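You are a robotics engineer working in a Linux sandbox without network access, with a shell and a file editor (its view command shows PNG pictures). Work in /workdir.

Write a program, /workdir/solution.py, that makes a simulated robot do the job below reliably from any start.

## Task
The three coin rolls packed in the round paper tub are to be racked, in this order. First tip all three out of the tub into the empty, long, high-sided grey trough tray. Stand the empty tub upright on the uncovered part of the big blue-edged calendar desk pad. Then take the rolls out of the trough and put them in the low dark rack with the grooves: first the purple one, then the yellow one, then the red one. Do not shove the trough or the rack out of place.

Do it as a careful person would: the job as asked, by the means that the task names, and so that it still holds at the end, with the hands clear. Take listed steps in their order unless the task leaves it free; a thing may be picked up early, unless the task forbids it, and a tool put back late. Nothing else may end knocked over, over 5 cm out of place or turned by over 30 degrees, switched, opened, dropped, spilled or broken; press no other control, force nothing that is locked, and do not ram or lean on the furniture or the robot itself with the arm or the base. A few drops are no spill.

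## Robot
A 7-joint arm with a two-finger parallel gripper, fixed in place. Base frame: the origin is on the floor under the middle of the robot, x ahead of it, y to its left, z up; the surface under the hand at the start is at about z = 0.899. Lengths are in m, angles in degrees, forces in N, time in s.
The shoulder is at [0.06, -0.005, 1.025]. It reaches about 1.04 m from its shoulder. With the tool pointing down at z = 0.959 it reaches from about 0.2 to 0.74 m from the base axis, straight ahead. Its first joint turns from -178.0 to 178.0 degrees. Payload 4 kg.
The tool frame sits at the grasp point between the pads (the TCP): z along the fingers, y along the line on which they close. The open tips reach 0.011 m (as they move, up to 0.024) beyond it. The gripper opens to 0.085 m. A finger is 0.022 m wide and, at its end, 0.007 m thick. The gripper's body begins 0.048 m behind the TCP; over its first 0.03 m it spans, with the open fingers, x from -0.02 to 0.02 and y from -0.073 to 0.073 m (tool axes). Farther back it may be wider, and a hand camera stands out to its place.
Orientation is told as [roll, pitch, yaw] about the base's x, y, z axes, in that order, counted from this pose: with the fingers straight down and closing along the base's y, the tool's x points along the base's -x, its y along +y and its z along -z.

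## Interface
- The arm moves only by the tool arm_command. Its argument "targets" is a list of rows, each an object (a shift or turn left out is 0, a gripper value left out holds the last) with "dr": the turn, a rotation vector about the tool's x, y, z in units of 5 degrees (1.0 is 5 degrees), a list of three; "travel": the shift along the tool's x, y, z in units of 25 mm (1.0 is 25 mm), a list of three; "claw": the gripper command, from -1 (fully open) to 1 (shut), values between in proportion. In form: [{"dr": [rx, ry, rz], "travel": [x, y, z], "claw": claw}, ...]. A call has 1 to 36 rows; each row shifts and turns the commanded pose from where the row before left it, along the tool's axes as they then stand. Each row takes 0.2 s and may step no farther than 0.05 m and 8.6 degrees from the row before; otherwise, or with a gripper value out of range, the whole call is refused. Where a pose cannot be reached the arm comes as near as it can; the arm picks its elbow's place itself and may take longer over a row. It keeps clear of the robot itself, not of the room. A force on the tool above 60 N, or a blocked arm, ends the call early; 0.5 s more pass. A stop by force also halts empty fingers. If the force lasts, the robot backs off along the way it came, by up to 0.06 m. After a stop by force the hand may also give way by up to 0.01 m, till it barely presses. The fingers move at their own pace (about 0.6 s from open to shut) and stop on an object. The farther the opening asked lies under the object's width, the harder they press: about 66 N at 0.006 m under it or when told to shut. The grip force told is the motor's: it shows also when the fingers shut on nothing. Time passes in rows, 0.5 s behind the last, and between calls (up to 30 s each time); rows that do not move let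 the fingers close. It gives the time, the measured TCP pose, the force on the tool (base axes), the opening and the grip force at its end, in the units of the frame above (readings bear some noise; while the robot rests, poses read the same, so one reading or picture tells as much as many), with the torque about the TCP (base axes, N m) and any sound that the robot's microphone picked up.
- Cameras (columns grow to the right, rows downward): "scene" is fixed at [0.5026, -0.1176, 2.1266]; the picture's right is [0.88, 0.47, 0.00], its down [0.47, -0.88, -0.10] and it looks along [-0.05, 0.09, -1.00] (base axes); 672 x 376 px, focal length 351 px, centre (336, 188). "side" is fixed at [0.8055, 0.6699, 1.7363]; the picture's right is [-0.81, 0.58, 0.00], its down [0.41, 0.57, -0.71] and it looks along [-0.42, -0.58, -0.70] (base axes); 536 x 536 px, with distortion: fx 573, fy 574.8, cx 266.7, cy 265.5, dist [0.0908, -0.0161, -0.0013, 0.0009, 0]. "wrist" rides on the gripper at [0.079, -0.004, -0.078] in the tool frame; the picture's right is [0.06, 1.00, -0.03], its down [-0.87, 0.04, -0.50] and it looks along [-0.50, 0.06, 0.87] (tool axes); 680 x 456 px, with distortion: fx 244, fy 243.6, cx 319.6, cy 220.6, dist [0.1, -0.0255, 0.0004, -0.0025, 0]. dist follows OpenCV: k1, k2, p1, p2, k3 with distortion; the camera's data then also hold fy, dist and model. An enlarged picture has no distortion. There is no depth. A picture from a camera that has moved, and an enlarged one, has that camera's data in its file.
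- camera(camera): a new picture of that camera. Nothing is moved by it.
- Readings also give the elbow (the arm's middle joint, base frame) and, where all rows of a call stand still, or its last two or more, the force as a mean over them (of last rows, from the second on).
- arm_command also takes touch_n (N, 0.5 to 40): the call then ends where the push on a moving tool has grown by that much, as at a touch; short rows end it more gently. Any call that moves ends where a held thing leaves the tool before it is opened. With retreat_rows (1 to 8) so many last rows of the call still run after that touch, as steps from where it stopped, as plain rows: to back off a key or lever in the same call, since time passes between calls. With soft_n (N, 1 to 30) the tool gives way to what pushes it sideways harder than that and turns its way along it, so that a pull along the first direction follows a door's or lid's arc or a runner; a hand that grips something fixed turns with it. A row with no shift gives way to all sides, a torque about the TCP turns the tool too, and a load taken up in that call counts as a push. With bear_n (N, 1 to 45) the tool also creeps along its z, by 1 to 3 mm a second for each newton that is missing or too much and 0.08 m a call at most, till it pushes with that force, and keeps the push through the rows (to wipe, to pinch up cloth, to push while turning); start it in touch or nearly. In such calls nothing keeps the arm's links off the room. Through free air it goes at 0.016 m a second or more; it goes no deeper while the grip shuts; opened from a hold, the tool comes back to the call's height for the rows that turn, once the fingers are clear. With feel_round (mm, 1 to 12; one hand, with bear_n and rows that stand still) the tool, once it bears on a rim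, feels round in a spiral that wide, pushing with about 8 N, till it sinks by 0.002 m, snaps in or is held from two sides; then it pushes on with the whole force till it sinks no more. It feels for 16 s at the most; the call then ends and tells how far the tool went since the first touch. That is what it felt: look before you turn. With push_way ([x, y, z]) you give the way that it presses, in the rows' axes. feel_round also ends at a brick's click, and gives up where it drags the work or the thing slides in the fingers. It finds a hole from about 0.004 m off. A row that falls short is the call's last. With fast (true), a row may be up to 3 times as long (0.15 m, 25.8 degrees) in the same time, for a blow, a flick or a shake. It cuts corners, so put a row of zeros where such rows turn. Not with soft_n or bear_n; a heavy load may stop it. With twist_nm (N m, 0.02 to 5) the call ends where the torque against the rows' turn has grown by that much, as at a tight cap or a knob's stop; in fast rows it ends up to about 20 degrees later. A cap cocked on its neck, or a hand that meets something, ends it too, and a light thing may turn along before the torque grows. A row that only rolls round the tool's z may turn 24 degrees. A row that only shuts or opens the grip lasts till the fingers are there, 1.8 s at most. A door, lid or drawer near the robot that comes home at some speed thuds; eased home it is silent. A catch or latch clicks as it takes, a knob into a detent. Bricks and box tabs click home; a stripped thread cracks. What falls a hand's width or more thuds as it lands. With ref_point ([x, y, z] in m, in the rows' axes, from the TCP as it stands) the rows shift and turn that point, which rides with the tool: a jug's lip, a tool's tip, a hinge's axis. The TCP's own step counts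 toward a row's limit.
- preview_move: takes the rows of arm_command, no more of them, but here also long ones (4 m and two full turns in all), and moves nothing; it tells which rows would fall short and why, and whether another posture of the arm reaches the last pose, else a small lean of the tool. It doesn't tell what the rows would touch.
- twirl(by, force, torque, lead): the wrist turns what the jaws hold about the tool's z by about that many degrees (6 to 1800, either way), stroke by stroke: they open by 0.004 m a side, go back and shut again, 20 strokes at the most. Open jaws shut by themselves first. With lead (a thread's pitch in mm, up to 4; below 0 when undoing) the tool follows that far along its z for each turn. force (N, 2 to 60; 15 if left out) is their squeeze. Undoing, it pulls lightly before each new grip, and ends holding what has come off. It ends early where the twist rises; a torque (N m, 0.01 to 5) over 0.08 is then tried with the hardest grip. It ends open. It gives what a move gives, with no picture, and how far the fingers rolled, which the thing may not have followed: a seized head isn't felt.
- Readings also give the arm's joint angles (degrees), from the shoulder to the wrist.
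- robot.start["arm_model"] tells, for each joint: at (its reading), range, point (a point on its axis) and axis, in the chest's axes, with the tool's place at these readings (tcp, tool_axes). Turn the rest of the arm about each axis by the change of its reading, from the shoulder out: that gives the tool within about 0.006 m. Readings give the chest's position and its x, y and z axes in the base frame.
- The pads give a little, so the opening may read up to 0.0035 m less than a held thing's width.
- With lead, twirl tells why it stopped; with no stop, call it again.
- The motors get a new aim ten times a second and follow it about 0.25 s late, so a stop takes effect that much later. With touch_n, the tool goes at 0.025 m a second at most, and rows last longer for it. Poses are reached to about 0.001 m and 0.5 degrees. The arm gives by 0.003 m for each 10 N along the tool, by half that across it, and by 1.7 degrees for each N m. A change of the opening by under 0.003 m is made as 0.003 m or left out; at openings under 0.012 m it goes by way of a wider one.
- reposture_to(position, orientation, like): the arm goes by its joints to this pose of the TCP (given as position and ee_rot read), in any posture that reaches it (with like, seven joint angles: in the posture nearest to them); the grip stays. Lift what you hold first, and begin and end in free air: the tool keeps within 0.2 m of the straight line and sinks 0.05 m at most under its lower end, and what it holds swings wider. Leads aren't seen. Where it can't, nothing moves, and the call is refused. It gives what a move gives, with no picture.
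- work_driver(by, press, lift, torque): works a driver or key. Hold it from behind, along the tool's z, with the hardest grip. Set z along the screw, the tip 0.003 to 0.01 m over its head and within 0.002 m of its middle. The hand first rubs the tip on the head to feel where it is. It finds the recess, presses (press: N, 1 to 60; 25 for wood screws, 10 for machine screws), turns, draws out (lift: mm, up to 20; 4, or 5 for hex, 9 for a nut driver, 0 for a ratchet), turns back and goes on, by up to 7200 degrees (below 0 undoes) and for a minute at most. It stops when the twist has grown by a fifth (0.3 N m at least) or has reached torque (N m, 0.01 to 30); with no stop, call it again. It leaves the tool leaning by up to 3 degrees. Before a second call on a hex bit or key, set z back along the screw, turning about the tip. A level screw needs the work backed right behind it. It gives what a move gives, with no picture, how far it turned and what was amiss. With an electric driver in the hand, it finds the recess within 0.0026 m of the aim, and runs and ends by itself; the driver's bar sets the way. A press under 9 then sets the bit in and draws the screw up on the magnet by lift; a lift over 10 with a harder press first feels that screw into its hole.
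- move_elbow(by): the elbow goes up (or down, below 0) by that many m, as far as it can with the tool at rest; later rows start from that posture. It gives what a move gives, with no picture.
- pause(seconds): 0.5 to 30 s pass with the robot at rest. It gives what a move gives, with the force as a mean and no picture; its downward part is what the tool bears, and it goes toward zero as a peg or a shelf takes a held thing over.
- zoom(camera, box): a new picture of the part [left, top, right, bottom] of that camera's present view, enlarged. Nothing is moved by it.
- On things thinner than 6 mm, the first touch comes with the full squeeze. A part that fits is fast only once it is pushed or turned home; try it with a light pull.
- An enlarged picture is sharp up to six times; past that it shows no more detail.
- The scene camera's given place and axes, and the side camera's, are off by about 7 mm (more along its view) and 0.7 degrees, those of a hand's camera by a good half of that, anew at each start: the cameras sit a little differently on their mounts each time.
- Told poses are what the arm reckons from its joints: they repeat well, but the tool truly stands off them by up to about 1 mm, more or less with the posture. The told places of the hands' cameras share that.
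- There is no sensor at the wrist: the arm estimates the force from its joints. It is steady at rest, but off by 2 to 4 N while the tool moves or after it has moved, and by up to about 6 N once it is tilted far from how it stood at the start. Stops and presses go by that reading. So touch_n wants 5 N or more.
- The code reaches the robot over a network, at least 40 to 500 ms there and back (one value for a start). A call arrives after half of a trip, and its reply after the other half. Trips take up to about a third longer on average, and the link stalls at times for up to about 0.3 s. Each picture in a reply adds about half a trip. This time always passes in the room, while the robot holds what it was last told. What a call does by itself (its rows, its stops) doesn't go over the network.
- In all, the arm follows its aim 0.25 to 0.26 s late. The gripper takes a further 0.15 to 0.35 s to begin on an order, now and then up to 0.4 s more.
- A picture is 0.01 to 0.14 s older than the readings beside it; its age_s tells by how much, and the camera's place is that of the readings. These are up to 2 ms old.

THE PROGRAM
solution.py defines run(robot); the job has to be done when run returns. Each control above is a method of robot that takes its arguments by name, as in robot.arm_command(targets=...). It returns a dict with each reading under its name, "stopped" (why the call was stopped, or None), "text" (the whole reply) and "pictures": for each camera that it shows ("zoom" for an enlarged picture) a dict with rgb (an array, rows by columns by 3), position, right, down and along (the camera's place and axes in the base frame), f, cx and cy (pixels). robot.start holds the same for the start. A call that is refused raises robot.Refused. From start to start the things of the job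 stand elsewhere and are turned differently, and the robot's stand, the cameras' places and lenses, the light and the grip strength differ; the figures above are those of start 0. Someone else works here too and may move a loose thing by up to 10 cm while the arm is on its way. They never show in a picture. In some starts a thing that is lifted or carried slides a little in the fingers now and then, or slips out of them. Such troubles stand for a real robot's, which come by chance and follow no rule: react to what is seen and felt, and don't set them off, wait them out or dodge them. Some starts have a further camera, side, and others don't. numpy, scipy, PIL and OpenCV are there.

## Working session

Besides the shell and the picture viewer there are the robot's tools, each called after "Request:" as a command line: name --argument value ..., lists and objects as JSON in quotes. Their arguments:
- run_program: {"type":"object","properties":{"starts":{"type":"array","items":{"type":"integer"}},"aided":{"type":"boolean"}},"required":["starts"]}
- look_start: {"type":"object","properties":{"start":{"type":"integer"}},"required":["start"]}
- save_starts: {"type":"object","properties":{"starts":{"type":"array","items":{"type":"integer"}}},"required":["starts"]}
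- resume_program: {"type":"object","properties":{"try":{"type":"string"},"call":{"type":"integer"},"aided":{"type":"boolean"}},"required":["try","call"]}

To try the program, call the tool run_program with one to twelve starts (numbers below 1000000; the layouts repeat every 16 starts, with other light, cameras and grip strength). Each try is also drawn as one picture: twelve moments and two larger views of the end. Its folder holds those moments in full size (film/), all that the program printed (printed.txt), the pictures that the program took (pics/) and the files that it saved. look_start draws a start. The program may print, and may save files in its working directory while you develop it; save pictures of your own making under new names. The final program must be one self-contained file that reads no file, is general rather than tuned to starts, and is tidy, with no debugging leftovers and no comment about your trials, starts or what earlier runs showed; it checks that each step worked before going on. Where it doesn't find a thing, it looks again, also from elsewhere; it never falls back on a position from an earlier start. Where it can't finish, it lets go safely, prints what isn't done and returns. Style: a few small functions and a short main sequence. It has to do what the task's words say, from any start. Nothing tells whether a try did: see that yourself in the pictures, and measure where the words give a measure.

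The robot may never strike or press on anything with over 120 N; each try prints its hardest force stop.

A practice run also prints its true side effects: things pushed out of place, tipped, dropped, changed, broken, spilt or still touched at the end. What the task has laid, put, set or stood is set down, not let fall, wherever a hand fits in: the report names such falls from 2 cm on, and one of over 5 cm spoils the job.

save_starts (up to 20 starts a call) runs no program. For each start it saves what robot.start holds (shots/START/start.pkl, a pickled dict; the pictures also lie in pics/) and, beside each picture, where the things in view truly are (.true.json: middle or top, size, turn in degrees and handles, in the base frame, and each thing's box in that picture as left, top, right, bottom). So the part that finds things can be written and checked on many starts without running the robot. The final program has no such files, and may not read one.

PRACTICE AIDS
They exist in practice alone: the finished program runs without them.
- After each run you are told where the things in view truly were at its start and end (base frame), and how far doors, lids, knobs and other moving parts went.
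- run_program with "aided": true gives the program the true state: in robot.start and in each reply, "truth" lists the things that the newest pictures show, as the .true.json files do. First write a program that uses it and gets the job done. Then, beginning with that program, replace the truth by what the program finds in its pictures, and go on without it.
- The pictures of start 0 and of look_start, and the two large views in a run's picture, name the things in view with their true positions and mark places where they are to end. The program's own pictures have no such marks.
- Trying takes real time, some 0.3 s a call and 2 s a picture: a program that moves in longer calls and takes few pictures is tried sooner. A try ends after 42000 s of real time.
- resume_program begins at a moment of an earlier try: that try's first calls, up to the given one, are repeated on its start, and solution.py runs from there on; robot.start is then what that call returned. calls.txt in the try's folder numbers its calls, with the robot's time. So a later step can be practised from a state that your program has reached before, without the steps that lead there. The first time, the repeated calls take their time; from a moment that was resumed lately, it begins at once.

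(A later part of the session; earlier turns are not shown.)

View /tmp/m.png

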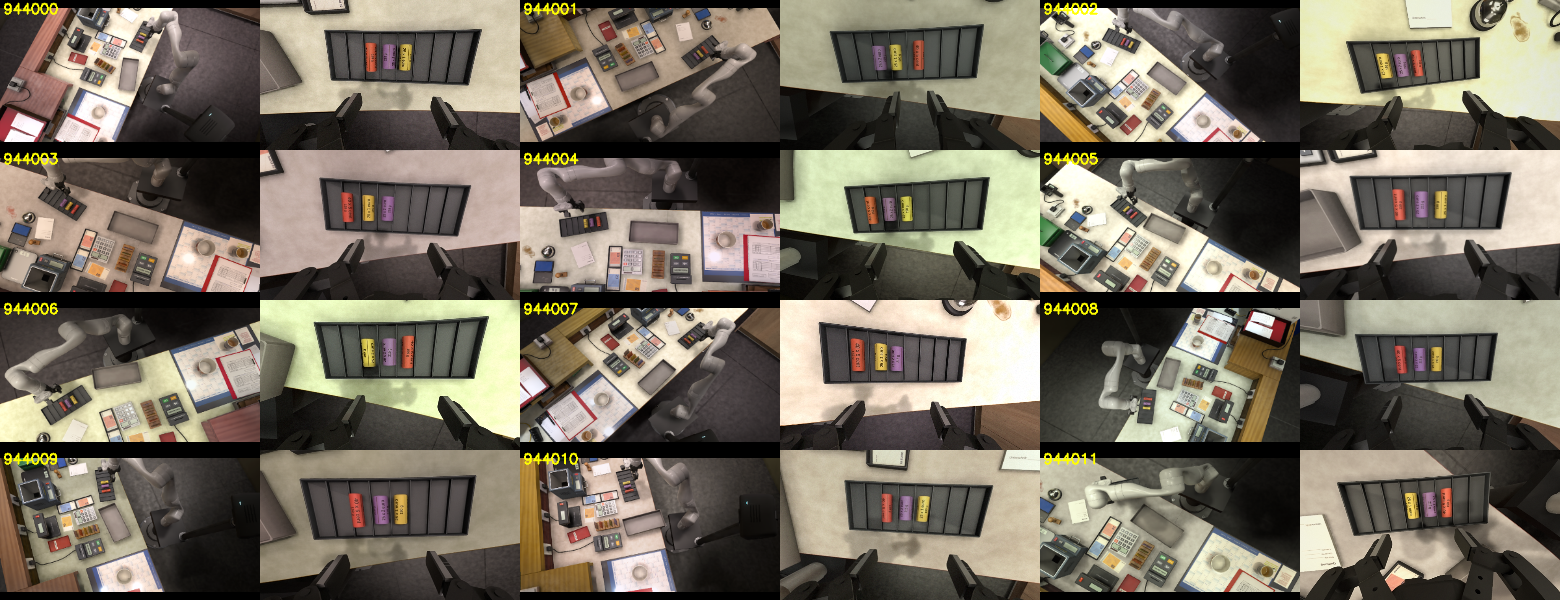

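```bash
cd /workdir && sed -n 1,600p solution.py
```

```text
"""Tip three coin rolls from a tub into a trough, stand the tub on the desk pad, rack the rolls.

Lengths are in metres and angles in degrees. A pose is (position, rotation matrix) of the tool.
"""
import itertools
from collections import namedtuple
from contextlib import suppress

import cv2
import numpy as np
from scipy.optimize import least_squares
from scipy.spatial.transform import Rotation as Rot

Thing = namedtuple("Thing", "name length width height least_match")
Kind = namedtuple("Kind", "name length radius hues saturation")
Place = namedtuple("Place", "foot yaw")
Pad = namedtuple("Pad", "bare band")
Roll = namedtuple("Roll", "kind centre axis")
Style = namedtuple("Style", "endwise firm leans shifts depths plays")
Grasp = namedtuple("Grasp", "pose opening width endwise held firm")

TUB = Thing("tub", 0.105, 0.105, 0.069, 1.45)
TROUGH = Thing("trough", 0.300, 0.142, 0.049, 1.8)
TROUGH_MOUTH = TROUGH._replace(length=0.294, width=0.136)
RACK = Thing("rack", 0.300, 0.125, 0.018, 2.1)
KINDS = (Kind("purple", 0.057, 0.0130, (-112, -40), 0.135),
         Kind("yellow", 0.060, 0.0117, (32, 80), 0.22),
         Kind("red", 0.069, 0.0107, (-30, 30), 0.28))
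WALL, FLOOR, PAD, RIB, GROOVE = 0.003, 0.004, 0.003, 0.012, 0.037
ROUGH_COUNTER, FLYING_LEVEL, CARRYING_HEIGHT = 0.9, 1.12, 0.092
LOW_LIFT, HIGH_LIFT = 0.055, 0.1  # a tub that sags in the fingers still clears the counter, and the trough
UP = np.array([0.0, 0.0, 1.0])
SHOULDER = np.array([0.06, 0.0, 1.025])
DOWN = np.diag([-1.0, 1.0, -1.0])
CELL = 0.003
GLARE = np.log(262)  # log brightness from which a picture is washed out


class Trouble(Exception):
    """A step of the job cannot be done."""


def best_first(options):
    return [option for _, option in sorted(options, key=lambda pair: -pair[0])]


# ---------------------------------------------------------------- geometry

def heading(angle):
    return np.array([np.cos(np.radians(angle)), np.sin(np.radians(angle)), 0.0])


def bearing(v):
    return np.degrees(np.arctan2(v[1], v[0]))


def wrap(angle, low=-180, span=360):
    return (angle - low) % span + low


def heading_towards(angle, v):
    """The heading at that angle or its opposite, whichever is nearer to v."""
    return heading(wrap(angle, bearing(v) - 90, 180))


def turn(axis, angle):
    return Rot.from_rotvec(angle * np.asarray(axis, float), degrees=True).as_matrix()


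def at_height(p, z):
    return np.array([p[0], p[1], z])


def apart(a, b):
    return np.linalg.norm((a - b)[..., :2], axis=-1)


def raised(pose, by):
    return pose[0] + by * UP, pose[1]


def backed(pose, by):
    return pose[0] - by * pose[1][:, 2], pose[1]


def placed(points, pose):
    return points @ pose[1].T + pose[0]


def bringing(held, target, R):
    """The pose with rotation R that brings a point, given in the tool's frame, to target."""
    return target - R @ held, R


def local(points, place):
    return (points - place.foot) @ turn(UP, place.yaw)


def same_place(a, b):
    return apart(a.foot, b.foot) < 0.009 and abs(wrap(a.yaw - b.yaw, -90, 180)) < 2.3


def azimuth(p):
    return bearing(p - SHOULDER)


def leaning(R):
    """The rotation vector that takes the tool from pointing straight down to pointing as R does."""
    axis = np.cross(-UP, R[:, 2])
    return axis * np.arctan2(np.linalg.norm(axis), -R[2, 2]) / (np.linalg.norm(axis) + 1e-12)


def wrist_angle(pose):
    p, R = pose
    return wrap(bearing(Rot.from_rotvec(-leaning(R)).apply(R[:, 0])) - azimuth(p))


def path(start, goal):
    """Poses on the straight line from start to goal that do not wind up the wrist."""
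    a, b = (np.r_[p, wrist_angle((p, R)), leaning(R)] for p, R in (start, goal))
    return [(x[:3], Rot.from_rotvec(x[4:]).as_matrix() @ turn(UP, azimuth(x[:3]) + x[3] - 180) @ DOWN)
            for x in np.linspace(a, b, int(abs(b[3] - a[3]) / 45) + 2)[1:]]


def level_path(start, goal, held):
    """Poses up to goal that turn only about the upright, while the held point goes on a straight line."""
    spin = wrist_angle(goal) + azimuth(goal[0]) - wrist_angle(start) - azimuth(start[0])
    steps = np.linspace(np.r_[placed(held, start), 0], np.r_[placed(held, goal), spin], int(abs(spin) / 29) + 2)
    return [bringing(held, x[:3], turn(UP, x[3]) @ start[1]) for x in steps[1:-1]] + [goal]


def aloft(pose):
    """The pose drawn in to an easy reach and raised clear of all that stands on the counter."""
    p, R = pose
    return at_height(SHOULDER + min(apart(p, SHOULDER), 0.58) * heading(azimuth(p)), max(p[2], FLYING_LEVEL)), R


# ---------------------------------------------------------------- the arm

class Arm:
    """Moves the tool through poses in the base frame."""

    def __init__(self, robot):
        self.robot, self.reply, self.holding = robot, robot.start, False
        self.pose = self.taken_at = self.measured()

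    def went_through(self, reply):
        self.reply = reply
        self.holding &= (reply["grip_width"] > 0.002 and reply["grasp_force"] > 3
                         and "left the tool" not in (reply["stopped"] or ""))
        return not reply["stopped"]

    def measured(self):
        rotation = Rot.from_euler("xyz", self.reply["ee_rot"], degrees=True).as_matrix()
        return np.array(self.reply["position"]), rotation @ DOWN

    def rows(self, way, step, angle):
        (p, R), rows = self.pose, []
        for q, Q in way:
            spin = Rot.from_matrix(R.T @ Q).as_rotvec(degrees=True)
            count = int(max(np.linalg.norm(q - p) / step, np.linalg.norm(spin) / angle)) + 1
            for _ in range(count):
                rows.append({"dr": (spin / count / 5).tolist(),
                             "travel": (R.T @ (q - p) / count / 0.025).tolist()})
                R = R @ turn(spin, 1 / count)
            p, R = q, Q
        return rows

    def preview(self, way):
        return self.robot.preview_move(targets=self.rows(way, 9, 999))["text"]

    def reaches(self, way):
        return "fall short" not in self.preview(way)

    def follow(self, way, step=0.035, angle=7, **options):
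        """Go through the poses; tells whether the last one was reached."""
        rows = self.rows(way, step, angle)
        for i in range(0, len(rows), 36):
            if not self.went_through(self.robot.arm_command(targets=rows[i:i + 36], **options)):
                break
        arrived = not self.reply["stopped"] and np.linalg.norm(self.measured()[0] - way[-1][0]) < 0.006
        self.pose = way[-1] if arrived else self.measured()
        return arrived

    def feel(self, pose):
        """Go gently to the pose or to the first touch; tells how far short of it the tool is."""
        self.follow([pose], step=0.01, touch_n=8)
        return np.linalg.norm(self.pose[0] - pose[0])

    def rise(self, z):
        if self.pose[0][2] < z - 0.002:
            self.follow([raised(self.pose, z - self.pose[0][2])], step=0.02)

    def swing(self, pose):
        """Go high through the air to the pose, if it can be by the joints, which leaves the elbow up."""
        self.follow([aloft(self.pose)])
        self.rise(FLYING_LEVEL - 0.01)
        with suppress(self.robot.Refused):
            self.went_through(self.robot.reposture_to(
                position=pose[0].tolist(), like=[azimuth(pose[0]), 20, 0, 80, 0, 90, wrist_angle(pose)],
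                orientation=Rot.from_matrix(pose[1] @ DOWN).as_euler("xyz", degrees=True).tolist()))
            self.pose = self.measured()

    def fly(self, pose):
        """Go to the pose from above; tells whether that worked."""
        if "no clear posture" in self.preview(path(self.pose, pose)):
            return False
        self.swing(aloft(pose))
        way = path(self.pose, aloft(pose)) + [pose]
        return self.reaches(way) and self.follow(way)

    def set_fingers(self, width):
        self.went_through(self.robot.arm_command(targets=[{"claw": max(float(1 - width / 0.0425), -1)}]))

    def open(self, width):
        self.holding = False
        self.set_fingers(width)

    def close(self, width=0.0):
        """Close the fingers, at most to width; gives the width of what they hold, or 0."""
        self.holding, self.taken_at = True, self.pose
        self.set_fingers(width)
        return self.reply["grip_width"] * self.holding

    def carry(self, way, **options):
        """Follow the way only as long as the hand holds something."""
        if not self.holding:
            return False
        arrived = self.follow(way, **options)
        if not self.holding:
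            print(f"What the hand held slipped out at {self.reply['clock']:.0f} s.")
        return arrived

    def tilt(self, way, **options):
        """Carry through the poses one by one; after each, lift the elbow, which sinks as the tool leans."""
        for pose in way:
            if not self.carry([pose], **options):
                return False
            with suppress(self.robot.Refused):
                self.went_through(self.robot.move_elbow(by=0.2))
        return self.holding

    def set_down(self, pose, gently_from):
        """Lower what is held until it touches, about at the pose, and let go; False if it was lost before."""
        if self.carry([raised(pose, gently_from)]) or self.holding:
            self.feel(raised(pose, -0.004))
        kept = self.holding
        self.open(self.reply["grip_width"] + 0.011)
        return kept

    def put_back(self, held):
        above = at_height(self.taken_at[0], self.pose[0][2]), self.taken_at[1]
        self.carry(level_path(self.pose, above, held), step=0.025)
        self.set_down(self.taken_at, LOW_LIFT)


# ---------------------------------------------------------------- pictures

class View:
    """A picture with its camera; mount is a shift and a turn that correct the camera's data."""

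    def __init__(self, picture, mount=np.zeros(6), on_hand=True):
        axes = np.array([picture["right"], picture["down"], picture["along"]]).T
        self.picture, self.on_hand = picture, on_hand
        self.origin = np.array(picture["position"]) + axes @ mount[:3]
        self.axes = axes @ Rot.from_rotvec(mount[3:]).as_matrix()
        self.lens = np.array([[picture["f"], 0, picture["cx"]],
                              [0, picture.get("fy", picture["f"]), picture["cy"]], [0, 0, 1.0]])
        self.dist = np.array(picture.get("dist", np.zeros(5)), float)

    def image(self):
        return np.log(self.picture["rgb"].astype(np.float32) + 12)

    def sample(self, points):
        """Log colours at a 2D array of points; NaN outside the picture and behind the fingers."""
        x, y, depth = np.moveaxis((points - self.origin) @ self.axes, -1, 0)
        x, y = x / depth, y / depth
        k1, k2, p1, p2, _ = self.dist
        r = x * x + y * y
        u = x * (1 + k1 * r + k2 * r * r) + 2 * p1 * x * y + p2 * (r + 2 * x * x)
        v = y * (1 + k1 * r + k2 * r * r) + 2 * p2 * x * y + p1 * (r + 2 * y * y)
        hidden = (depth < 0) | (r > 3) | (self.on_hand & (y > 0.27))
        u = np.where(hidden, -9, u * self.lens[0, 0] + self.lens[0, 2]).astype(np.float32)
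        v = np.where(hidden, -9, v * self.lens[1, 1] + self.lens[1, 2]).astype(np.float32)
        return cv2.remap(self.image(), u, v, cv2.INTER_LINEAR, borderValue=(np.nan,) * 3)

    def flat(self, points):
        """Coordinates of points in the ideal picture of focal length 1."""
        inner = (points - self.origin) @ self.axes
        return inner[:, :2] / inner[:, 2:]

    def on_plane(self, flat, z):
        rays = np.c_[flat, np.ones(len(flat))] @ self.axes.T
        return self.origin + rays * ((z - self.origin[2]) / rays[:, 2])[:, None]


def appearance(image):
    """Brightness, hue and saturation of log colours, all relative to the light surfaces."""
    light = image.mean(-1)
    tint = image - light[..., None]
    usable = image.max(-1) < GLARE
    level = np.percentile(light[usable], 75)
    red, green, blue = np.moveaxis(tint - np.median(tint[usable & (light > level - 0.3)], axis=0), -1, 0)
    a, b = 0.816 * (red - (green + blue) / 2), 0.707 * (green - blue)
    return light - level, np.degrees(np.arctan2(b, a)), np.hypot(a, b)


def top_view(views, centre, half, cell=CELL):
    """A level grid of points round centre and the log colours that the views show there."""
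    xs, ys = (np.arange(-h, h, cell) for h in half)
    points = centre + np.stack(np.meshgrid(xs, ys, [0.0], indexing="ij"), -1)[:, :, 0]
    image = views[0].sample(points)
    for view in views[1:]:
        image = np.where(np.isnan(image), view.sample(points), image)
    return points, image


def blur(image, sigma, unseen=0.0):
    return cv2.GaussianBlur(np.nan_to_num(image, nan=unseen).astype(np.float32), (0, 0), sigma)


def blobs(mask):
    """The connected parts of a mask, as arrays of (row, column), largest first."""
    count, labels, stats, _ = cv2.connectedComponentsWithStats(mask.astype(np.uint8))
    order = 1 + np.argsort(-stats[1:count, cv2.CC_STAT_AREA])
    return [np.argwhere(labels == i) for i in order[:10] if stats[i, cv2.CC_STAT_AREA] > 20]


def outline(thing):
    """Points on a thing's rim and their outward normals, about the middle of its foot."""
    if thing is TUB:
        normals = np.array([heading(a) for a in range(0, 360, 3)])
        return normals * thing.width / 2, normals
    half = np.array([thing.length, thing.width]) / 2
    sides = [(half[k % 2] * heading(90 * k) + t * heading(90 * k + 90), heading(90 * k))
             for k in range(4) for t in np.arange(0.005 - half[1 - k % 2], half[1 - k % 2] - 0.004, CELL)]
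    return tuple(np.array(part) for part in zip(*sides))


def search(thing, views, centre, half, avoid=()):
    """The best match of a thing's outline and inside near centre, off the discs to avoid: score and place."""
    points, image = top_view(views, centre + thing.height * UP, half)
    light, hue, saturation = appearance(image)
    gx, gy = np.gradient(cv2.GaussianBlur(light, (0, 0), 0.6))
    power = gx * gx + gy * gy + 0.02 ** 2
    straight, slanted = blur((gx * gx - gy * gy) / power, 0.8), blur(2 * gx * gy / power, 0.8)
    around = 0.4 * ((light > -0.35) & (saturation < 0.2))
    if thing is TUB:
        inside = sum(np.minimum(8 * blur(coloured(kind, hue, saturation), 3), 1) for kind in KINDS)
        inside *= 0.05 if views[0].on_hand else 0.3
    elif thing is RACK:
        inside = 0.6 * ((light < -0.6) & (saturation < 0.2))
    else:
        inside = 0.6 * ((light > -0.9) & (saturation < 0.15)) - 0.5 * np.hypot(straight, slanted)
    allowed = np.all([np.isfinite(light)] + [apart(points, p) > radius for p, radius in avoid], axis=0)
    size = int(np.hypot(thing.length, thing.width) / 2 / CELL) + 7

    def gather(field, offsets, weights=1.0):
        kernel = np.zeros((2 * size + 1,) * 2, np.float32)
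        np.add.at(kernel, tuple(np.round(offsets[:, :2] / CELL).astype(int).T + size), weights)
        return cv2.filter2D(field.astype(np.float32), -1, kernel / len(offsets), borderType=cv2.BORDER_CONSTANT)

    matches = []
    for yaw in [0] if thing is TUB else range(0, 180, 4):
        rim, normals = (part @ turn(UP, yaw).T for part in outline(thing))
        nx, ny, _ = normals.T
        score = allowed * (gather(straight, rim, nx * nx - ny * ny) + gather(slanted, rim, 2 * nx * ny)
                           + gather(inside, np.vstack([0.15 * rim, 0.35 * rim, 0.55 * rim]))
                           + gather(around, rim + 0.015 * normals))
        best = np.unravel_index(score.argmax(), score.shape)
        matches.append((score[best], Place(at_height(points[best], centre[2]), yaw)))
    return max(matches, key=lambda match: match[0])


def refine(thing, view, place, steps=(0.0015, 0.0004)):
    """Shift a thing's outline onto the picture's edges: the place, and the share that is on one."""
    offsets = 0.0004 * np.arange(-60, 61)
    lit_rim = thing in (TUB, TROUGH_MOUTH)  # a sharp step from the shaded inner wall to the rim's top
    for step in steps:
        rim, normals = (part @ turn(UP, place.yaw).T for part in outline(thing))
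        facing_away = ((view.origin - place.foot - rim) * normals).sum(1) < 0
        points = place.foot + rim + np.outer(facing_away | lit_rim, thing.height * UP)
        profiles = blur(view.sample(points[:, None] + offsets[:, None] * normals[:, None]).mean(-1), 1.5, np.nan)
        reach = 3 if lit_rim else 7
        inner, outer = np.roll(profiles, reach, axis=1), np.roll(profiles, -reach, axis=1)
        contrast = (outer - inner).clip(0) * np.where(outer > GLARE, 1.5, 0.5) if lit_rim else np.abs(outer - inner) / 3
        votes = np.nan_to_num(contrast / (contrast + 0.1))
        moves = step * np.array(list(itertools.product(range(-7, 8), range(-7, 8), range(-4, 5))))
        moves[:, 2] *= 0 if thing is TUB else 8
        effects = np.c_[normals[:, :2], np.cross(rim, normals)[:, 2]]
        tally = votes[np.arange(len(rim)), np.clip(np.round(moves @ effects.T / 0.0004).astype(int) + 60, 0, 120)]
        best = tally.sum(1).argmax()
        place = Place(place.foot + np.r_[moves[best, :2], 0], place.yaw + np.degrees(moves[best, 2]))
    return place, np.mean(tally[best] > 0.25)


def pin_down(thing, view, place):
    """Refine a rough place and those that it is easily confused with; gives the best fit."""
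    doubt, spacing = {TUB: (0.018, 60), TROUGH: (0.012, 180), RACK: (GROOVE, 180)}[thing]
    shifts = [0] + [doubt * heading(place.yaw + angle) for angle in range(0, 360, spacing)]
    fits = [refine(thing, view, place._replace(foot=place.foot + shift)) for shift in shifts]
    place, share = max(fits, key=lambda fit: fit[1])
    return refine(TROUGH_MOUTH, view, place, (0.001, 0.0004)) if thing is TROUGH else (place, share)


def find_pad(views, centre, half):
    """A roomy point of the bare area within a long blue edge, and one of the edge's broad band; or None."""
    points, image = top_view(views, centre, half)
    light, hue, saturation = appearance(image)
    bare, blue = (blur(light, 1, -2) > -0.3) & (saturation < 0.2), (saturation > 0.25) & (hue > -175) & (hue < -115)
    room = cv2.distanceTransform(np.pad(bare, 1).astype(np.uint8), cv2.DIST_L2, 5)[1:-1, 1:-1] * CELL
    areas = blobs(room > 0.07)
    for edge in blobs(blue):
        gaps = [np.linalg.norm(area - edge.mean(0), axis=1).min() * CELL for area in areas]
        if np.ptp(edge, axis=0).max() * CELL > 0.16 and min(gaps, default=1) < 0.14:
            area = tuple(areas[np.argmin(gaps)].T)
            off_middle = apart(points[area], points[area].mean(0))
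            spot = points[area][np.argmax(np.minimum(room[area], 0.1) - 0.2 * off_middle)]
            broad_and_near = blur(blue, 8) - apart(points, spot - 0.1 * heading(0))
            return Pad(spot, points[blue][broad_and_near[blue].argmax()])
    return None


def calibrate(pictures, spot):
    """The height of the printed surface round spot and the hand camera's mount, or None."""
    features = []
    for view in map(View, pictures):
        points, image = top_view([view], spot, (0.16, 0.16), 0.0007)
        detail = image.mean(-1) - cv2.GaussianBlur(image.mean(-1), (0, 0), 6)
        keys, marks = cv2.SIFT_create(2500, contrastThreshold=0.02).detectAndCompute(
            np.clip(128 + 400 * np.nan_to_num(detail), 0, 255).astype(np.uint8), None)
        if len(keys) < 20:
            return None
        where = points[0, 0] + 0.0007 * np.array([(key.pt[1], key.pt[0], 0) for key in keys])
        features.append((where, marks, view.flat(where)))
    pairs = []
    for (i, a), (j, b) in itertools.combinations(enumerate(features), 2):
        near = (apart(a[0][:, None], b[0]) < 0.035).astype(np.uint8)
        matches = [m[0] for m in cv2.BFMatcher().knnMatch(a[1], b[1], 2, mask=near)
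                   if len(m) == 2 and m[0].distance < 0.7 * m[1].distance]
        pairs.append((i, a[2][[m.queryIdx for m in matches]], j, b[2][[m.trainIdx for m in matches]]))

    def misfit(x):
        views = [View(picture, x[1:]) for picture in pictures]
        gaps = [views[j].flat(views[i].on_plane(a, x[0])) - b for i, a, j, b in pairs]
        return np.r_[250 * np.vstack(gaps).ravel(), x[1:4] / 0.003, x[4:] / 0.004]

    x = np.r_[spot[2], np.zeros(6)]
    for scale in (5, 1.5, 0.6):
        fit = least_squares(misfit, x, loss="cauchy", f_scale=scale, x_scale=1e-3)
        x = fit.x
    agreeing = (np.abs(fit.fun[:-6]).reshape(-1, 2).max(1, initial=0) < 1).sum()
    return (x[0], x[1:]) if agreeing >= 55 else None


def coloured(kind, hue, saturation):
    return (saturation > kind.saturation) & (hue > kind.hues[0]) & (hue < kind.hues[1])


def patches(kind, view):
    """The areas of a picture that have a roll's colour, as flat coordinates."""
    _, hue, saturation = appearance(blur(view.image(), 0.8))
    mask = cv2.morphologyEx(coloured(kind, hue, saturation).astype(np.uint8), cv2.MORPH_OPEN, np.ones((3, 3)))
    mask = cv2.morphologyEx(mask, cv2.MORPH_CLOSE, np.ones((5, 5)))
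    return [cv2.undistortPoints(blob[:, None, ::-1].astype(float), view.lens, view.dist)[:, 0]
            for blob in blobs(mask) if len(blob) > 80]


def long_axis(points):
    return np.linalg.svd(points - points.mean(0), full_matrices=False)[2][0]


def fit_roll(kind, sightings, rest):
    """Fit a cylinder to (view, patch) pairs, level at height rest if it can: the roll, the share that fits."""
    directions = np.array([heading(a)[:2] for a in range(0, 360, 10)]).T
    ring = np.radians(np.arange(0, 360, 6))[:, None]
    extents = [(patch @ directions).max(0) for _, patch in sightings]

    def roll_of(x, y, yaw, rise=0.0, pitch=0.0):
        return Roll(kind, rest * UP + np.array([x, y, rise]) / 1000, turn(heading(yaw - 90), pitch) @ heading(yaw))

    def misfit(numbers):
        _, centre, axis = roll_of(*numbers)
        side = heading(numbers[2] + 90)
        normals, gaps = np.cos(ring) * side + np.sin(ring) * np.cross(axis, side), []
        for (view, _), extent in zip(sightings, extents):
            front = kind.radius * normals[normals @ (view.origin - centre) > 0]
            ends = centre + np.vstack([front + axis * kind.length / 2, front - axis * kind.length / 2])
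            gaps.append((extent - (view.flat(ends) @ directions).max(0)) * ((centre - view.origin) @ view.axes[:, 2]))
        gaps = 1000 * np.concatenate(gaps)
        return np.r_[np.where(gaps < 0, 0.6, 1.0) * gaps, numbers[3:] / 4]

    view, patch = sightings[0]
    seen = view.on_plane(patch, rest + kind.radius / 2)
    level, fits = np.r_[1000 * seen.mean(0)[:2], bearing(long_axis(seen))], []
    foot = view.on_plane(patch, rest + kind.length / 2).mean(0)
    standing = np.r_[1000 * foot[:2], level[2], 1000 * (kind.length / 2 - kind.radius), 90]
    for numbers in (level, np.r_[level, 0, 0], standing):
        for scale in (3, 1):
            fit = least_squares(misfit, numbers, loss="cauchy", f_scale=scale)
            numbers = fit.x
        if roll_of(*numbers).centre[2] > rest - 0.003:
            fits.append((roll_of(*numbers), np.mean(np.abs(fit.fun) < 1.5)))
    return max(fits, key=lambda fit: fit[1] + 0.2 * (fit is fits[0]))


# ---------------------------------------------------------------- the workplace

class Workplace:
    """The arm, its cameras and what they have found."""

    def __init__(self, robot):
        self.robot, self.arm = robot, Arm(robot)
        self.counter, self.mount, self.places, self.rolls = ROUGH_COUNTER, np.zeros(6), {}, {}
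        self.pad, self.pinch, self.missed, self.slides = None, None, [], 0
        self.first_view = View(robot.start["pictures"]["scene"], on_hand=False)
        (p, R), wrist = self.arm.pose, robot.start["pictures"]["wrist"]
        self.camera = R.T @ (wrist["position"] - p)
        self.squint = np.degrees(np.arcsin(-R[:, 0] @ wrist["along"])) - 12

    def view(self, camera="wrist"):
        picture = self.robot.camera(camera=camera)["pictures"][camera]
        return View(picture, self.mount) if camera == "wrist" else View(picture, on_hand=False)

    def look(self, target, yaw, distance=0.22, slant=0):
        """A hand picture of target, from above or slanting along yaw, or as nearly so as can be."""
        self.arm.rise(self.counter + 0.11)
        outward = np.cross(heading(azimuth(target)), UP)
        for lean, side in itertools.product((0, 12, 24, 36), (0, 180)):
            frame = turn(outward, lean) @ turn(UP, yaw + side) @ turn([0, -1, 0], slant)
            R = frame @ DOWN @ turn([0, 1, 0], self.squint)
            if self.arm.fly(bringing(self.camera, target + distance * frame[:, 2], R)):
                return self.view()
        raise Trouble("the hand camera cannot get over the place to be looked at")

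    def overviews(self):
        """Sets of views that cover the counter, each from somewhere else, with the area covered."""
        area = np.array([0.45, 0.0, self.counter]), (0.4, 0.85)
        yield [self.view("scene")], *area
        yield [self.look(at_height(SHOULDER + 0.48 * heading(angle), self.counter), angle - 180, 0.34)
               for angle in (50, 15, -20, -55)], *area
        yield [self.view("scene")], *area

    def best_match(self, thing, views, *area):
        """The likeliest place in the views or in the first picture, where the arm hid other parts."""
        return max((search(thing, v, *area) for v in (views, [self.first_view])), key=lambda match: match[0])[1]

    def ruled_out(self, thing):
        """Discs (middle, radius) round what could be mistaken for the thing."""
        return [(self.pad.bare, 0.18)] if thing is TROUGH else []

    def match_near(self, thing, place, distance):
        """Look down on a place: the picture, and the score and place of the thing's best match round there."""
        outward = azimuth(place.foot)
        yaw = outward - 50 if thing is TUB else wrap(place.yaw + 90, outward - 270, 180)
        view = self.look(at_height(place.foot, self.counter + thing.height), yaw, distance)
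        half = (0.12 + thing.length / 2,) * 2
        return view, *search(thing, [view], at_height(place.foot, self.counter), half, self.ruled_out(thing))

    def guesses(self, thing):
        """Likely places of a thing: where it last was, the best match round there, then those in overviews."""
        if thing in self.places:
            yield self.places[thing]
            yield self.match_near(thing, self.places[thing], 0.34)[2]
        for views, centre, half in self.overviews():
            avoid = self.ruled_out(thing)
            if thing is TROUGH:
                avoid.append((self.best_match(RACK, views, centre, half).foot, 0.06))
            for _ in range(2):
                place = self.best_match(thing, views, centre, half, avoid)
                avoid.append((place.foot, 0.06))
                yield place

    def locate(self, thing):
        """Find a thing from close above and note its place; gives the picture."""
        for attempt, guess in enumerate(self.guesses(thing)):
            for _ in range(3):
                view, score, rough = self.match_near(thing, guess, (0.19 if thing is TUB else 0.22) + 0.01 * attempt)
                place, share = pin_down(thing, view, rough)
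                if score + share < thing.least_match:
                    break
                if apart(place.foot, guess.foot) < 0.04:
                    self.places[thing] = place
                    return view
                guess = place
        raise Trouble(f"the {thing.name} was not found")

    def still_there(self, thing):
        """Whether a hand picture from here shows the thing's edges where it was found."""
        view, place = self.view(), self.places[thing]
        least = 0.5 if thing is TUB else 0.25
        if thing is TROUGH:  # mostly hidden by the held tub, so no place nearby may fit better
            least = max(least, 0.9 * refine(thing, view, place)[1])
        return refine(thing, view, place, steps=[0.0007])[1] > least

    def pads(self):
        """The desk pad as each overview shows it, if it does."""
        for views, centre, half in self.overviews():
            pad = find_pad(views, centre + PAD * UP, half)
            if pad:
```

```bash
cd /workdir && sed -n 600,1152p solution.py
```

```text
            if pad:
                yield pad
        raise Trouble("the desk pad and its print could not be made out")

    def survey(self):
        """Take the counter's height and the hand camera's mount from the pad's calendar or its lettered band."""
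        looks = ((-215, 0.05, 0.2, -5), (-130, 0, 0.31, 12), (-45, -0.03, 0.25, 38))
        for pad in self.pads():
            for spot in pad:
                outward = azimuth(spot)
                result = calibrate([self.look(spot + shift * heading(outward), outward + side, distance, slant).picture
                                    for side, shift, distance, slant in looks], spot)
                if result:
                    self.counter, self.mount, self.pad = result[0] - PAD, result[1], pad
                    return

    def holder(self, point):
        """The tray that a point lies over, or None."""
        for tray in (TROUGH, RACK):
            if tray in self.places and beyond(tray, self.places[tray], point) < 0:
                return tray
        return None

    def rest(self, kind, point):
        """The height of the middle of a roll that lies flat at point."""
        return self.counter + kind.radius + (FLOOR if self.holder(point) else 0)

    def sighting(self, kind, view, near, within):
        """The largest patch of a roll's colour that lies within some distance of near, or None."""
        for patch in patches(kind, view):
            if apart(view.on_plane(patch, near[2]).mean(0), near) < within:
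                return view, patch
        return None

    def note_rolls(self, view, near):
        """Note the rolls that a picture shows in the same tray as near, or else close to it."""
        tray, sightings = self.holder(near), {}
        for kind in KINDS:
            for patch in patches(kind, view):
                where = view.on_plane(patch, self.counter + 0.02).mean(0)
                if self.holder(where) is tray and (tray or apart(where, near) < 0.08):
                    roll, share = fit_roll(kind, [(view, patch)], self.rest(kind, where))
                    if share > (0.3 if tray else 0.75):
                        self.rolls[kind], sightings[kind] = roll, (view, patch)
                        break
        return sightings

    def roll_guesses(self, kind):
        """Where a roll last was, the two trays, then wherever its colour has newly appeared."""
        if kind in self.rolls:
            yield self.rolls[kind].centre
        yield self.places[TROUGH].foot
        yield self.places[RACK].foot
        for views, centre, half in self.overviews():
            (points, now), (_, before) = (top_view(v, centre + 0.02 * UP, half) for v in (views, [self.first_view]))
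            old = blur(coloured(kind, *appearance(before)[1:]), 2 + 4 * views[0].on_hand) > 0.05
            for blob in blobs(coloured(kind, *appearance(now)[1:]) & ~old)[:3]:
                yield points[tuple(blob.T)].mean(0)

    def find_roll(self, kind):
        """Look until a roll is seen; gives the sightings of it and its neighbours."""
        for guess in self.roll_guesses(kind):
            tray = self.holder(guess)
            view = self.locate(tray) if tray else self.look(guess, azimuth(guess) - 180)
            sightings = self.note_rolls(view, self.places[tray].foot if tray else guess)
            if kind in sightings:
                return sightings
        raise Trouble(f"the {kind.name} roll was not found")

    def besides(self, kind):
        return [roll for roll in self.rolls.values() if roll.kind is not kind]

    def is_racked(self, kind):
        roll, rack = self.rolls[kind], self.places[RACK]
        along, across, _ = local(roll.centre, rack)
        return (self.holder(roll.centre) is RACK and abs(roll.axis @ heading(rack.yaw)) < 0.2 and abs(across) < 0.035
                and abs(along % GROOVE - GROOVE / 2) < 0.011)

    def misses(self, pose):
        """How often a step has failed with the hand posed much like this."""
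        return sum(abs(pose[1][:, 1] @ other[1][:, 1]) > 0.9
                   and np.linalg.norm(backed(pose, 0.1)[0] - backed(other, 0.1)[0]) < 0.02 for other in self.missed)

    def clearance(self, points, target, rolls=()):
        """How far points stay from the counter, trays and rolls, coming down beside target."""
        gaps = [points[:, 2] - self.counter - (FLOOR if self.holder(target) else 0)]
        for tray in {TROUGH, RACK} & set(self.places):
            along, _, height = local(points, self.places[tray]).T
            out = beyond(tray, self.places[tray], points)
            gaps.append(np.maximum(-out - WALL if self.holder(target) is tray else out, height - tray.height))
            if tray is RACK and self.holder(target) is RACK:
                gaps.append(np.maximum(np.abs(wrap(along, -GROOVE / 2, GROOVE)) - WALL / 2, height - RIB))
        for kind, centre, axis in rolls:
            along = (points - centre) @ axis
            off = points - centre - np.outer(along, axis)
            off[:, 2] = np.maximum(off[:, 2], 0)
            gaps.append(np.maximum(np.abs(along) - kind.length / 2, np.linalg.norm(off, axis=1) - kind.radius))
        return np.min(gaps)


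def beyond(tray, place, points):
    """How far points lie outside a tray's outline (negative inside)."""
    return (np.abs(local(points, place)[..., :2]) - [tray.length / 2, tray.width / 2]).max(-1)


# ---------------------------------------------------------------- the hand's shape

def fingertip(width):
    """How far the fingertips reach beyond the TCP at an opening."""
    return np.sqrt(0.0575 ** 2 - (width / 2 - 0.0057) ** 2) - 0.033


def fingers(width):
    sections = [(0, 0.0075, 0.011)] + [(back, 0.0145, 0.011) for back in (0.007, 0.015, 0.023, 0.031, 0.039)]
    sections += [(0.043, 0.023, 0.0195), (0.05, 0.034, 0.0195)]
    return np.array([(x * half, side * (width / 2 + y * thick), fingertip(width) - back)
                     for back, thick, half in sections
                     for x in (-1, -0.5, 0, 0.5, 1) for y in (0, 0.5, 1) for side in (-1, 1)])


HAND_BODY = np.vstack([list(itertools.product(*box)) for box in (
    ((-0.02, 0.02), (-0.073, 0.073), (-0.048, -0.078)),
    ((0.07, 0.11), (-0.022, 0.022), (-0.078, -0.118)),
    ((-0.05, 0.04), (-0.045, 0.045), (-0.078, -0.115)),
    ((-0.05, 0.09), (-0.045, 0.045), (-0.15, -0.3)))])


# ---------------------------------------------------------------- the tub

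def rim_pinch(slant):
    """The tool's pose that pinches the wall opposite the lip, in the rim's frame (x towards the lip)."""
    tangent = heading(90)
    up_wall = turn(tangent, -7) @ UP
    y = np.cross(tangent, up_wall)
    z = turn(y, slant) @ -up_wall
    x = np.cross(y, z)
    corner = 0.049 * heading(180) - 0.031 * up_wall + 0.001 * tangent
    return corner + 0.011 * x - fingertip(0) * z, np.c_[x, y, z]


def holding(pinch, rim, rotation):
    """The tool's pose when the pinched tub has its rim's middle at rim, turned by rotation."""
    return rim + rotation @ pinch[0], rotation @ pinch[1]


def rim_in_hand(pinch):
    """The middle of the pinched tub's rim, in the tool's frame."""
    return -pinch[0] @ pinch[1]


def pouring_way(work, pinch, veer):
    """Poses that tip the tub over its lip, as low in the trough as is clear of the walls."""
    trough = work.places[TROUGH]
    direction = wrap(trough.yaw, -150, 90)
    lengthwise = abs(wrap(direction - trough.yaw, -90, 180)) < 45
    aim = trough.foot + 0.05 * heading(direction)
    run_ups = (0.07, 0.07, 0.095, 0.12) if lengthwise else (0.05, 0.05, 0.058, 0.065)
    lows = (HIGH_LIFT + TUB.height, 0.135, 0.085, 0.03)
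    shell = np.array([(0.056 - 0.2 * depth) * heading(a) - depth * UP
                      for a in range(0, 360, 10) for depth in np.linspace(0, TUB.height, 12)])
    way = []
    for tilt in (0, 20, 40, 60, 72, 82, 90, 97, 107, 115):
        rotation = turn(UP, direction + veer) @ turn([0, 1, 0], tilt)
        lip = aim - heading(direction + veer) * np.interp(tilt, (0, 85, 100, 115), run_ups)
        for height in np.arange(np.interp(tilt, (0, 30, 60, 82), lows), 0.2, 0.002):
            rim = lip + height * UP - TUB.width / 2 * rotation[:, 0]
            pose = holding(pinch, rim, rotation)
            solid = np.vstack([placed(shell, (rim, rotation)), placed(np.vstack([fingers(0), HAND_BODY]), pose)])
            if work.clearance(solid, trough.foot) > 0.008:
                break
        way.append(pose)
    return way


def pours(work, pinches):
    """The pinches with ways of tipping; last come those that fold the wrist up to the shoulder or have failed."""
    options = []
    for pinch, veer in itertools.product(pinches, (0, 10, -10)):
        way = pouring_way(work, pinch, veer)
        stretch = min(np.linalg.norm(backed(pose, 0.31)[0] - SHOULDER) for pose in way)
        if stretch > 0.265:
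            options.append((min(stretch, 0.3) - 0.05 * work.misses(way[3]), (pinch, way)))
    return best_first(options)


def packing(work, view, foot):
    """The bearing of the rolls that lie in the tub, or None if it is empty."""
    inside, total = foot + 0.025 * UP, 0j
    for kind in KINDS:
        sighting = work.sighting(kind, view, inside, 0.04)
        if sighting:
            seen = view.on_plane(sighting[1], inside[2])
            total += np.sqrt(len(seen)) * np.exp(2j * np.radians(bearing(long_axis(seen))))
    return np.degrees(np.angle(total)) / 2 if total else None


def tub_plans(work, packed):
    """Ways to handle the tub, best first: the pinch, the pose that takes it, and the pour."""
    foot = work.places[TUB].foot
    facing = azimuth(foot) - 40 if packed is None else wrap(packed + 90, azimuth(foot) - 130, 180)
    pinches = [rim_pinch(slant) for slant in (33, 41, 24, 15)]
    options = [(pinch, None) for pinch in pinches] if packed is None else pours(work, pinches)
    for skew, (pinch, way) in itertools.product((0, 180, -25, 25, -60, 60), options):
        pose = holding(pinch, foot + TUB.height * UP, turn(UP, facing + skew))
        if work.clearance(placed(np.vstack([fingers(0.019), HAND_BODY]), pose), foot) > 0.003:
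            pour = way or [raised(pose, LOW_LIFT)] * 2
            yield pinch, pose, pour
            yield pinch, pose, pour[:-1]


def take_tub(work, packed):
    """Pinch the tub's wall, lift it a little and turn it for the pour; gives the pour, or None."""
    arm, foot = work.arm, work.places[TUB].foot
    arm.open(0.019)
    for pinch, pose, pour in tub_plans(work, packed):
        hover = bringing([0.03, 0.02, 0.125], foot + TUB.height * UP, pose[1])
        rim, lifted = rim_in_hand(pinch), raised(pose, LOW_LIFT)
        lifting = [lifted] + level_path(lifted, bringing(rim, placed(rim, lifted), pour[0][1]), rim)
        if arm.fly(hover) and arm.reaches([pose] + lifting + pour):
            work.pinch = pinch
            break
    else:
        raise Trouble("the tub cannot be handled where it stands")
    if work.still_there(TUB):
        arm.follow([(pose[0] + 0.05 * UP + 0.12 * at_height(pose[0] - foot, 0), pose[1])])
        if arm.feel(pose) < 0.01:
            arm.close()
        if arm.carry(lifting, step=0.015):
            return pour
        put_tub_back(work)
    return None


def held_tub(work):
    """The place of the upright tub in the hand."""
    return Place(placed(rim_in_hand(work.pinch), work.arm.pose) - TUB.height * UP, 0)


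def put_tub_back(work):
    work.arm.put_back(rim_in_hand(work.pinch))
    work.places[TUB] = held_tub(work)


def well_held(work):
    """Whether the tub's rim shows about as high as it was pinched; after three doubts the grip is trusted."""
    view = work.view()
    for sag in np.linspace(0, 0.02, 5):
        place, share = refine(TUB, view, Place(held_tub(work).foot - sag * UP, 0))
        rim = place.foot + TUB.height * UP + outline(TUB)[0]
        if share > 0.6 * np.isfinite(view.sample(rim[None])).mean():
            return True
    print("The tub seems to have slid in the fingers.")
    work.slides += 1
    return work.slides > 3


def tip_out(work, pour):
    """Tip the held tub, slowly where the rolls leave it, and right it; tells whether it is empty."""
    arm = work.arm
    if arm.tilt(pour[1:6], angle=5):
        arm.carry(pour[6:], step=0.008, angle=0.5)
    return (arm.tilt([raised(arm.pose, 0.04), raised(pour[3], 0.04), pour[0]])
            and packing(work, work.view(), held_tub(work).foot) is None)


def empty_tub(work):
    """Tip the rolls into the trough. If that is not possible at once, put the tub back and start anew."""
    arm, doubted = work.arm, None
    for _ in range(8):
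        work.locate(TROUGH)
        packed = packing(work, work.locate(TUB), work.places[TUB].foot)
        if packed is None:
            return
        pour = take_tub(work, packed)
        if not pour:
            continue
        over_trough = [raised(arm.pose, HIGH_LIFT - LOW_LIFT), pour[0]]
        if well_held(work) and arm.carry(over_trough, step=0.025) and well_held(work):
            if not (work.still_there(TROUGH) or doubted and same_place(doubted, work.places[TROUGH])):
                doubted = work.places[TROUGH]
            elif tip_out(work, pour):
                return
            else:
                work.missed.append(pour[3])
        put_tub_back(work)
    raise Trouble("the tub could not be emptied")


def stand_tub(work):
    """Act and look until the empty tub has been set down on the bare pad and is seen standing there."""
    arm, spot = work.arm, next(work.pads()).bare
    for _ in range(5):
        stood = False
        if arm.holding or take_tub(work, None):
            stand = holding(work.pinch, spot + TUB.height * UP, turn(UP, azimuth(spot) - 80))
            arm.carry(level_path(arm.pose, raised(stand, LOW_LIFT), rim_in_hand(work.pinch)))
            stood = arm.set_down(stand, LOW_LIFT)
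            work.places[TUB] = held_tub(work)
        if packing(work, work.locate(TUB), work.places[TUB].foot) is not None:
            empty_tub(work)
        elif stood and apart(work.places[TUB].foot, spot) < 0.03:
            return
    raise Trouble("the tub could not be stood on the pad")


# ---------------------------------------------------------------- the rolls

ROOMY = ((0.007, 0), (0.004, 0), (0.005, -0.002), (0.005, 0.002))
STYLES = (Style(True, True, (8, 16, 26), (0.003, 0.006), (0.006, 0.003), ROOMY),
          Style(False, True, (12,), (0.01,), (0.006, 0.003, 0.0015), ROOMY),
          Style(False, False, (12, 24, 34, 44), (0.012,), (0.002, -0.001), ((0.0015, 0),)))


def both_ways(amounts):
    return [0] + [sign * amount for amount in amounts for sign in (-1, 1)]


def frames(axis, endwise, leans):
    """Tool rotations that close on a roll's ends or sides, each with its lean about the roll."""
    down = axis * axis[2] - UP
    for sign, lean in itertools.product((1, -1), both_ways(leans)):
        z = turn(axis, lean) @ down / np.linalg.norm(down)
        y = sign * (axis if endwise else np.cross(axis, z))
        yield np.c_[np.cross(y, z), y, z], lean


def upright_frame(position, axis, endwise):
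    """Of the two frames without a lean, the one that keeps the wrist nearer the middle of its range."""
    return min((R for R, _ in frames(axis, endwise, ())), key=lambda R: abs(wrist_angle((position, R))))


def awkwardness(work, pose):
    """A cost for hanging the hand's body low, stretching the arm far or winding the wrist to its end."""
    low = work.counter + 0.1 - placed(HAND_BODY, pose)[:, 2].min()
    far = apart(backed(pose, 0.23)[0], SHOULDER) - 0.62
    return 0.02 * max(low, 0) + 0.03 * max(far, 0) + 1e-4 * max(abs(wrist_angle(pose)) - 150, 0)


def grasps(work, kind):
    """The grasps of a roll that are clear of everything else, best first."""
    roll, others, options = work.rolls[kind], work.besides(kind), []
    for style in STYLES:
        if options and not style.firm:
            break
        width = kind.length if style.endwise else 2 * kind.radius
        for play, slide in style.plays:
            hand = np.vstack([fingers(width + 2 * play), fingers(width), HAND_BODY])
            for (R, lean), shift, depth in itertools.product(
                    frames(roll.axis, style.endwise, style.leans), both_ways(style.shifts), style.depths):
                held = np.array([shift, 0, fingertip(width) - depth])
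                pose = bringing(held, roll.centre + slide * R[:, 1], R)
                gap = work.clearance(placed(hand, pose), roll.centre, others)
                if gap > (0.0005 if style.firm else -0.007):
                    merit = (min(gap, 0.004 if style.firm else 0.001) + 0.3 * (play - abs(slide) + depth)
                             + 0.001 * style.endwise - 0.1 * abs(shift) - 3e-5 * abs(lean) - awkwardness(work, pose)
                             - 0.004 * work.misses(pose))
                    options.append((merit, Grasp(pose, width + 2 * play, width, style.endwise, held, style.firm)))
    return best_first(options)


def lies_free(work, kind):
    return any(grasp.firm for grasp in grasps(work, kind))


def groove_poses(work, kind, grasp, racked):
    """Tool poses that lay the held roll in a free groove, best first."""
    rack, options = work.places[RACK], []
    hand = np.vstack([fingers(grasp.width), fingers(grasp.width + 0.01), HAND_BODY])
    for offset in GROOVE * (np.arange(8) - 3.5):
        centre = rack.foot + offset * heading(rack.yaw) + (FLOOR + kind.radius) * UP
        if any(apart(roll.centre, centre) < 0.03 for roll in racked):
            continue
        for R, lean in frames(heading(rack.yaw + 90), grasp.endwise, (12, 24, 36)):
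            pose = bringing(grasp.held, centre, R)
            gap = work.clearance(placed(hand, pose), centre, racked)
            if gap > -0.006:
                merit = (min(gap, 0.003) - 0.3 * offset ** 2 - 0.01 * apart(centre, SHOULDER) - 5e-5 * abs(lean)
                         - 1e-5 * abs(wrist_angle(pose) - wrist_angle(grasp.pose)) - awkwardness(work, pose))
                options.append((merit, pose))
    return best_first(options)


def carry_over_groove(work, kind, grasp):
    """Bring the held roll over the best groove within reach; gives the pose that lays it in."""
    arm = work.arm
    for goal in groove_poses(work, kind, grasp, work.besides(kind))[:40]:
        way = path(arm.pose, at_carrying_height(work, goal))
        if arm.reaches(way + [goal]):
            arm.carry(way, step=0.03)
            return goal
    raise Trouble("no groove is within reach")


def choose_grasp(work, kind, sightings):
    """Hover over a roll and fit the rolls again from there; gives the best grasp, or None."""
    arm = work.arm
    first = next((g for g in grasps(work, kind)[:200]
                  if arm.fly(raised(backed(g.pose, 0.06), 0.035)) and arm.reaches([g.pose])), None)
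    if not first:
        return None
    arm.open(first.opening if first.endwise else 0.07)
    view = work.view()
    for other, sighting in sightings.items():
        centre = work.rolls[other].centre
        second = work.sighting(other, view, centre, 0.03)
        roll, share = fit_roll(other, [sighting, second], work.rest(other, centre)) if second else (None, 0)
        if share > 0.5:
            work.rolls[other] = roll
        elif other is kind:
            return None
    return next((g for g in grasps(work, kind)
                 if g.pose[1][:, 1] @ first.pose[1][:, 1] > 0.9 and arm.reaches([g.pose])), None)


def take_roll(work, grasp):
    """Close the hand on a roll, lightly if only the fingertips reach it; tells whether it holds it as planned."""
    arm = work.arm
    arm.open(grasp.opening)
    arm.follow([backed(grasp.pose, 0.06)])
    if arm.feel(grasp.pose) < 0.007:
        arm.follow([grasp.pose])
        if abs(arm.close(0.0 if grasp.firm else grasp.width - 0.0035) - grasp.width) < 0.005:
            return True
    work.missed.append(grasp.pose)
    arm.open(grasp.opening)
    arm.follow([backed(arm.pose, 0.02)])
    return False


def at_carrying_height(work, pose):
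    return at_height(pose[0], work.counter + CARRYING_HEIGHT), pose[1]


def lay_down(work, kind, grasp, goal):
    """Set the held roll down and note where it is; tells whether it stayed in the hand until then."""
    arm = work.arm
    laid = arm.set_down(goal, 0.03)
    work.rolls[kind] = work.rolls[kind]._replace(centre=placed(grasp.held, arm.pose))
    arm.follow([backed(arm.pose, 0.02)])
    return laid


def lay_in_rack(work, kind, grasp):
    """Carry the held roll to a groove; tells whether it was set down there."""
    arm, goal = work.arm, work.arm.taken_at
    if arm.carry([at_carrying_height(work, arm.pose)], step=0.015):
        goal = carry_over_groove(work, kind, grasp)
        if arm.holding and not work.still_there(RACK):
            work.note_rolls(work.locate(RACK), work.places[RACK].foot)
            goal = carry_over_groove(work, kind, grasp)
    return lay_down(work, kind, grasp, goal)


def lay_flat(work, roll):
    """Take a roll that stands on end by its top, and tilt it until it lies down towards the trough's middle."""
    arm, ahead = work.arm, heading(bearing(work.places[TROUGH].foot - roll.centre))
    edge = roll.centre + roll.kind.radius * ahead - (roll.kind.length / 2 - 0.002) * UP
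    top = roll.centre + (roll.kind.length / 2 + 0.011) * UP
    R = upright_frame(top, ahead, False)
    tilts = [turn(np.cross(UP, ahead), angle) for angle in (15, 30, 45)]
    width = 2 * roll.kind.radius
    if arm.fly((top + 0.07 * UP, R)) and take_roll(work, Grasp((top, R), width + 0.02, width, False, None, True)):
        arm.carry([(edge + tilt @ (top + 0.002 * UP - edge), tilt @ R) for tilt in tilts], angle=4)
        arm.open(width + 0.01)


def lay_aside(work, kind, grasp, crowded):
    """Lay the held roll crosswise in the half of the trough that is away from the crowded spot."""
    arm, (middle, yaw) = work.arm, work.places[TROUGH]
    spots = [middle + along * heading_towards(yaw, middle - crowded) for along in (0.1, 0.04, 0.02, 0)]
    spot = max(spots, key=lambda spot: min([0.059] + [apart(spot, roll.centre) for roll in work.besides(kind)]))
    R = upright_frame(spot, heading(yaw + 90), grasp.endwise)
    goal = bringing(grasp.held, at_height(spot, work.rest(kind, spot)), R)
    if arm.carry([at_carrying_height(work, arm.pose)], step=0.015):
        arm.carry(path(arm.pose, at_carrying_height(work, goal)), step=0.03)
    lay_down(work, kind, grasp, goal)


def draw_out(work, roll):
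    """Bring the lightly held roll, just off the floor, a little towards the trough's middle."""
    arm, inward = work.arm, work.places[TROUGH].foot - roll.centre
    across = 0.028 * heading_towards(bearing(roll.axis) + 90, inward)
    shift = across + np.clip(roll.axis @ inward, -0.025, 0.025) * at_height(roll.axis, 0)
    p, R = arm.measured()
    if arm.carry([(p + 0.005 * UP + part, R) for part in (0.1 * across, across, shift)], step=0.008):
        arm.feel((p + shift, R))
    arm.open(2 * roll.kind.radius + 0.003)
    arm.follow([backed(arm.pose, 0.02)])


def make_room(work, kind, sightings):
    """Move one of the rolls round a hemmed-in one: a neighbour that lies free, or else the innermost."""
    crowded, middle = work.rolls[kind].centre, work.places[TROUGH].foot
    near = [other for other in sightings if apart(work.rolls[other].centre, crowded) < 0.12 and grasps(work, other)]
    free = [other for other in near if other is not kind and lies_free(work, other)]
    moved = min(free or near, key=lambda other: apart(work.rolls[other].centre, middle), default=kind)
    grasp = choose_grasp(work, moved, sightings)
    if not (grasp and take_roll(work, grasp)):
        return
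    if grasp.firm:
        lay_aside(work, moved, grasp, crowded)
    else:
        draw_out(work, work.rolls[moved])


def rack_roll(work, kind):
    """Look and act until the roll has been set down in a groove and is seen lying there."""
    hemmed_in = laid = False
    for _ in range(14):
        sightings = work.find_roll(kind)
        roll = work.rolls[kind]
        if abs(roll.axis[2]) > 0.9:
            lay_flat(work, roll)
        elif laid and work.is_racked(kind):
            return
        elif work.holder(roll.centre) is TROUGH and (hemmed_in or not lies_free(work, kind)):
            make_room(work, kind, sightings)
            hemmed_in = False
        else:
            grasp = choose_grasp(work, kind, sightings)
            hemmed_in = grasp and not take_roll(work, grasp)
            if work.arm.holding:
                laid = lay_in_rack(work, kind, grasp)
    raise Trouble(f"the {kind.name} roll could not be racked")


def rack_rolls(work):
    """Rack the rolls in their order, then lay back any that the last picture shows out of its groove."""
    work.locate(RACK)
    for kind in KINDS:
        rack_roll(work, kind)
    for kind in KINDS:
        if not work.is_racked(kind):
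            rack_roll(work, kind)


# ---------------------------------------------------------------- the job

def run(robot):
    work = Workplace(robot)
    steps = [("measuring the counter", Workplace.survey),
             ("tipping the rolls into the trough", empty_tub),
             ("standing the tub on the desk pad", stand_tub),
             ("racking the rolls", rack_rolls)]
    for done, (_, step) in enumerate(steps):
        try:
            step(work)
        except (Trouble, robot.Refused) as trouble:
            print(f"Stopped: {trouble}. Not done: {', '.join(name for name, _ in steps[done:])}.")
            break
    if work.arm.holding:
        work.arm.put_back(np.zeros(3))
    work.arm.rise(work.counter + 0.13)
```

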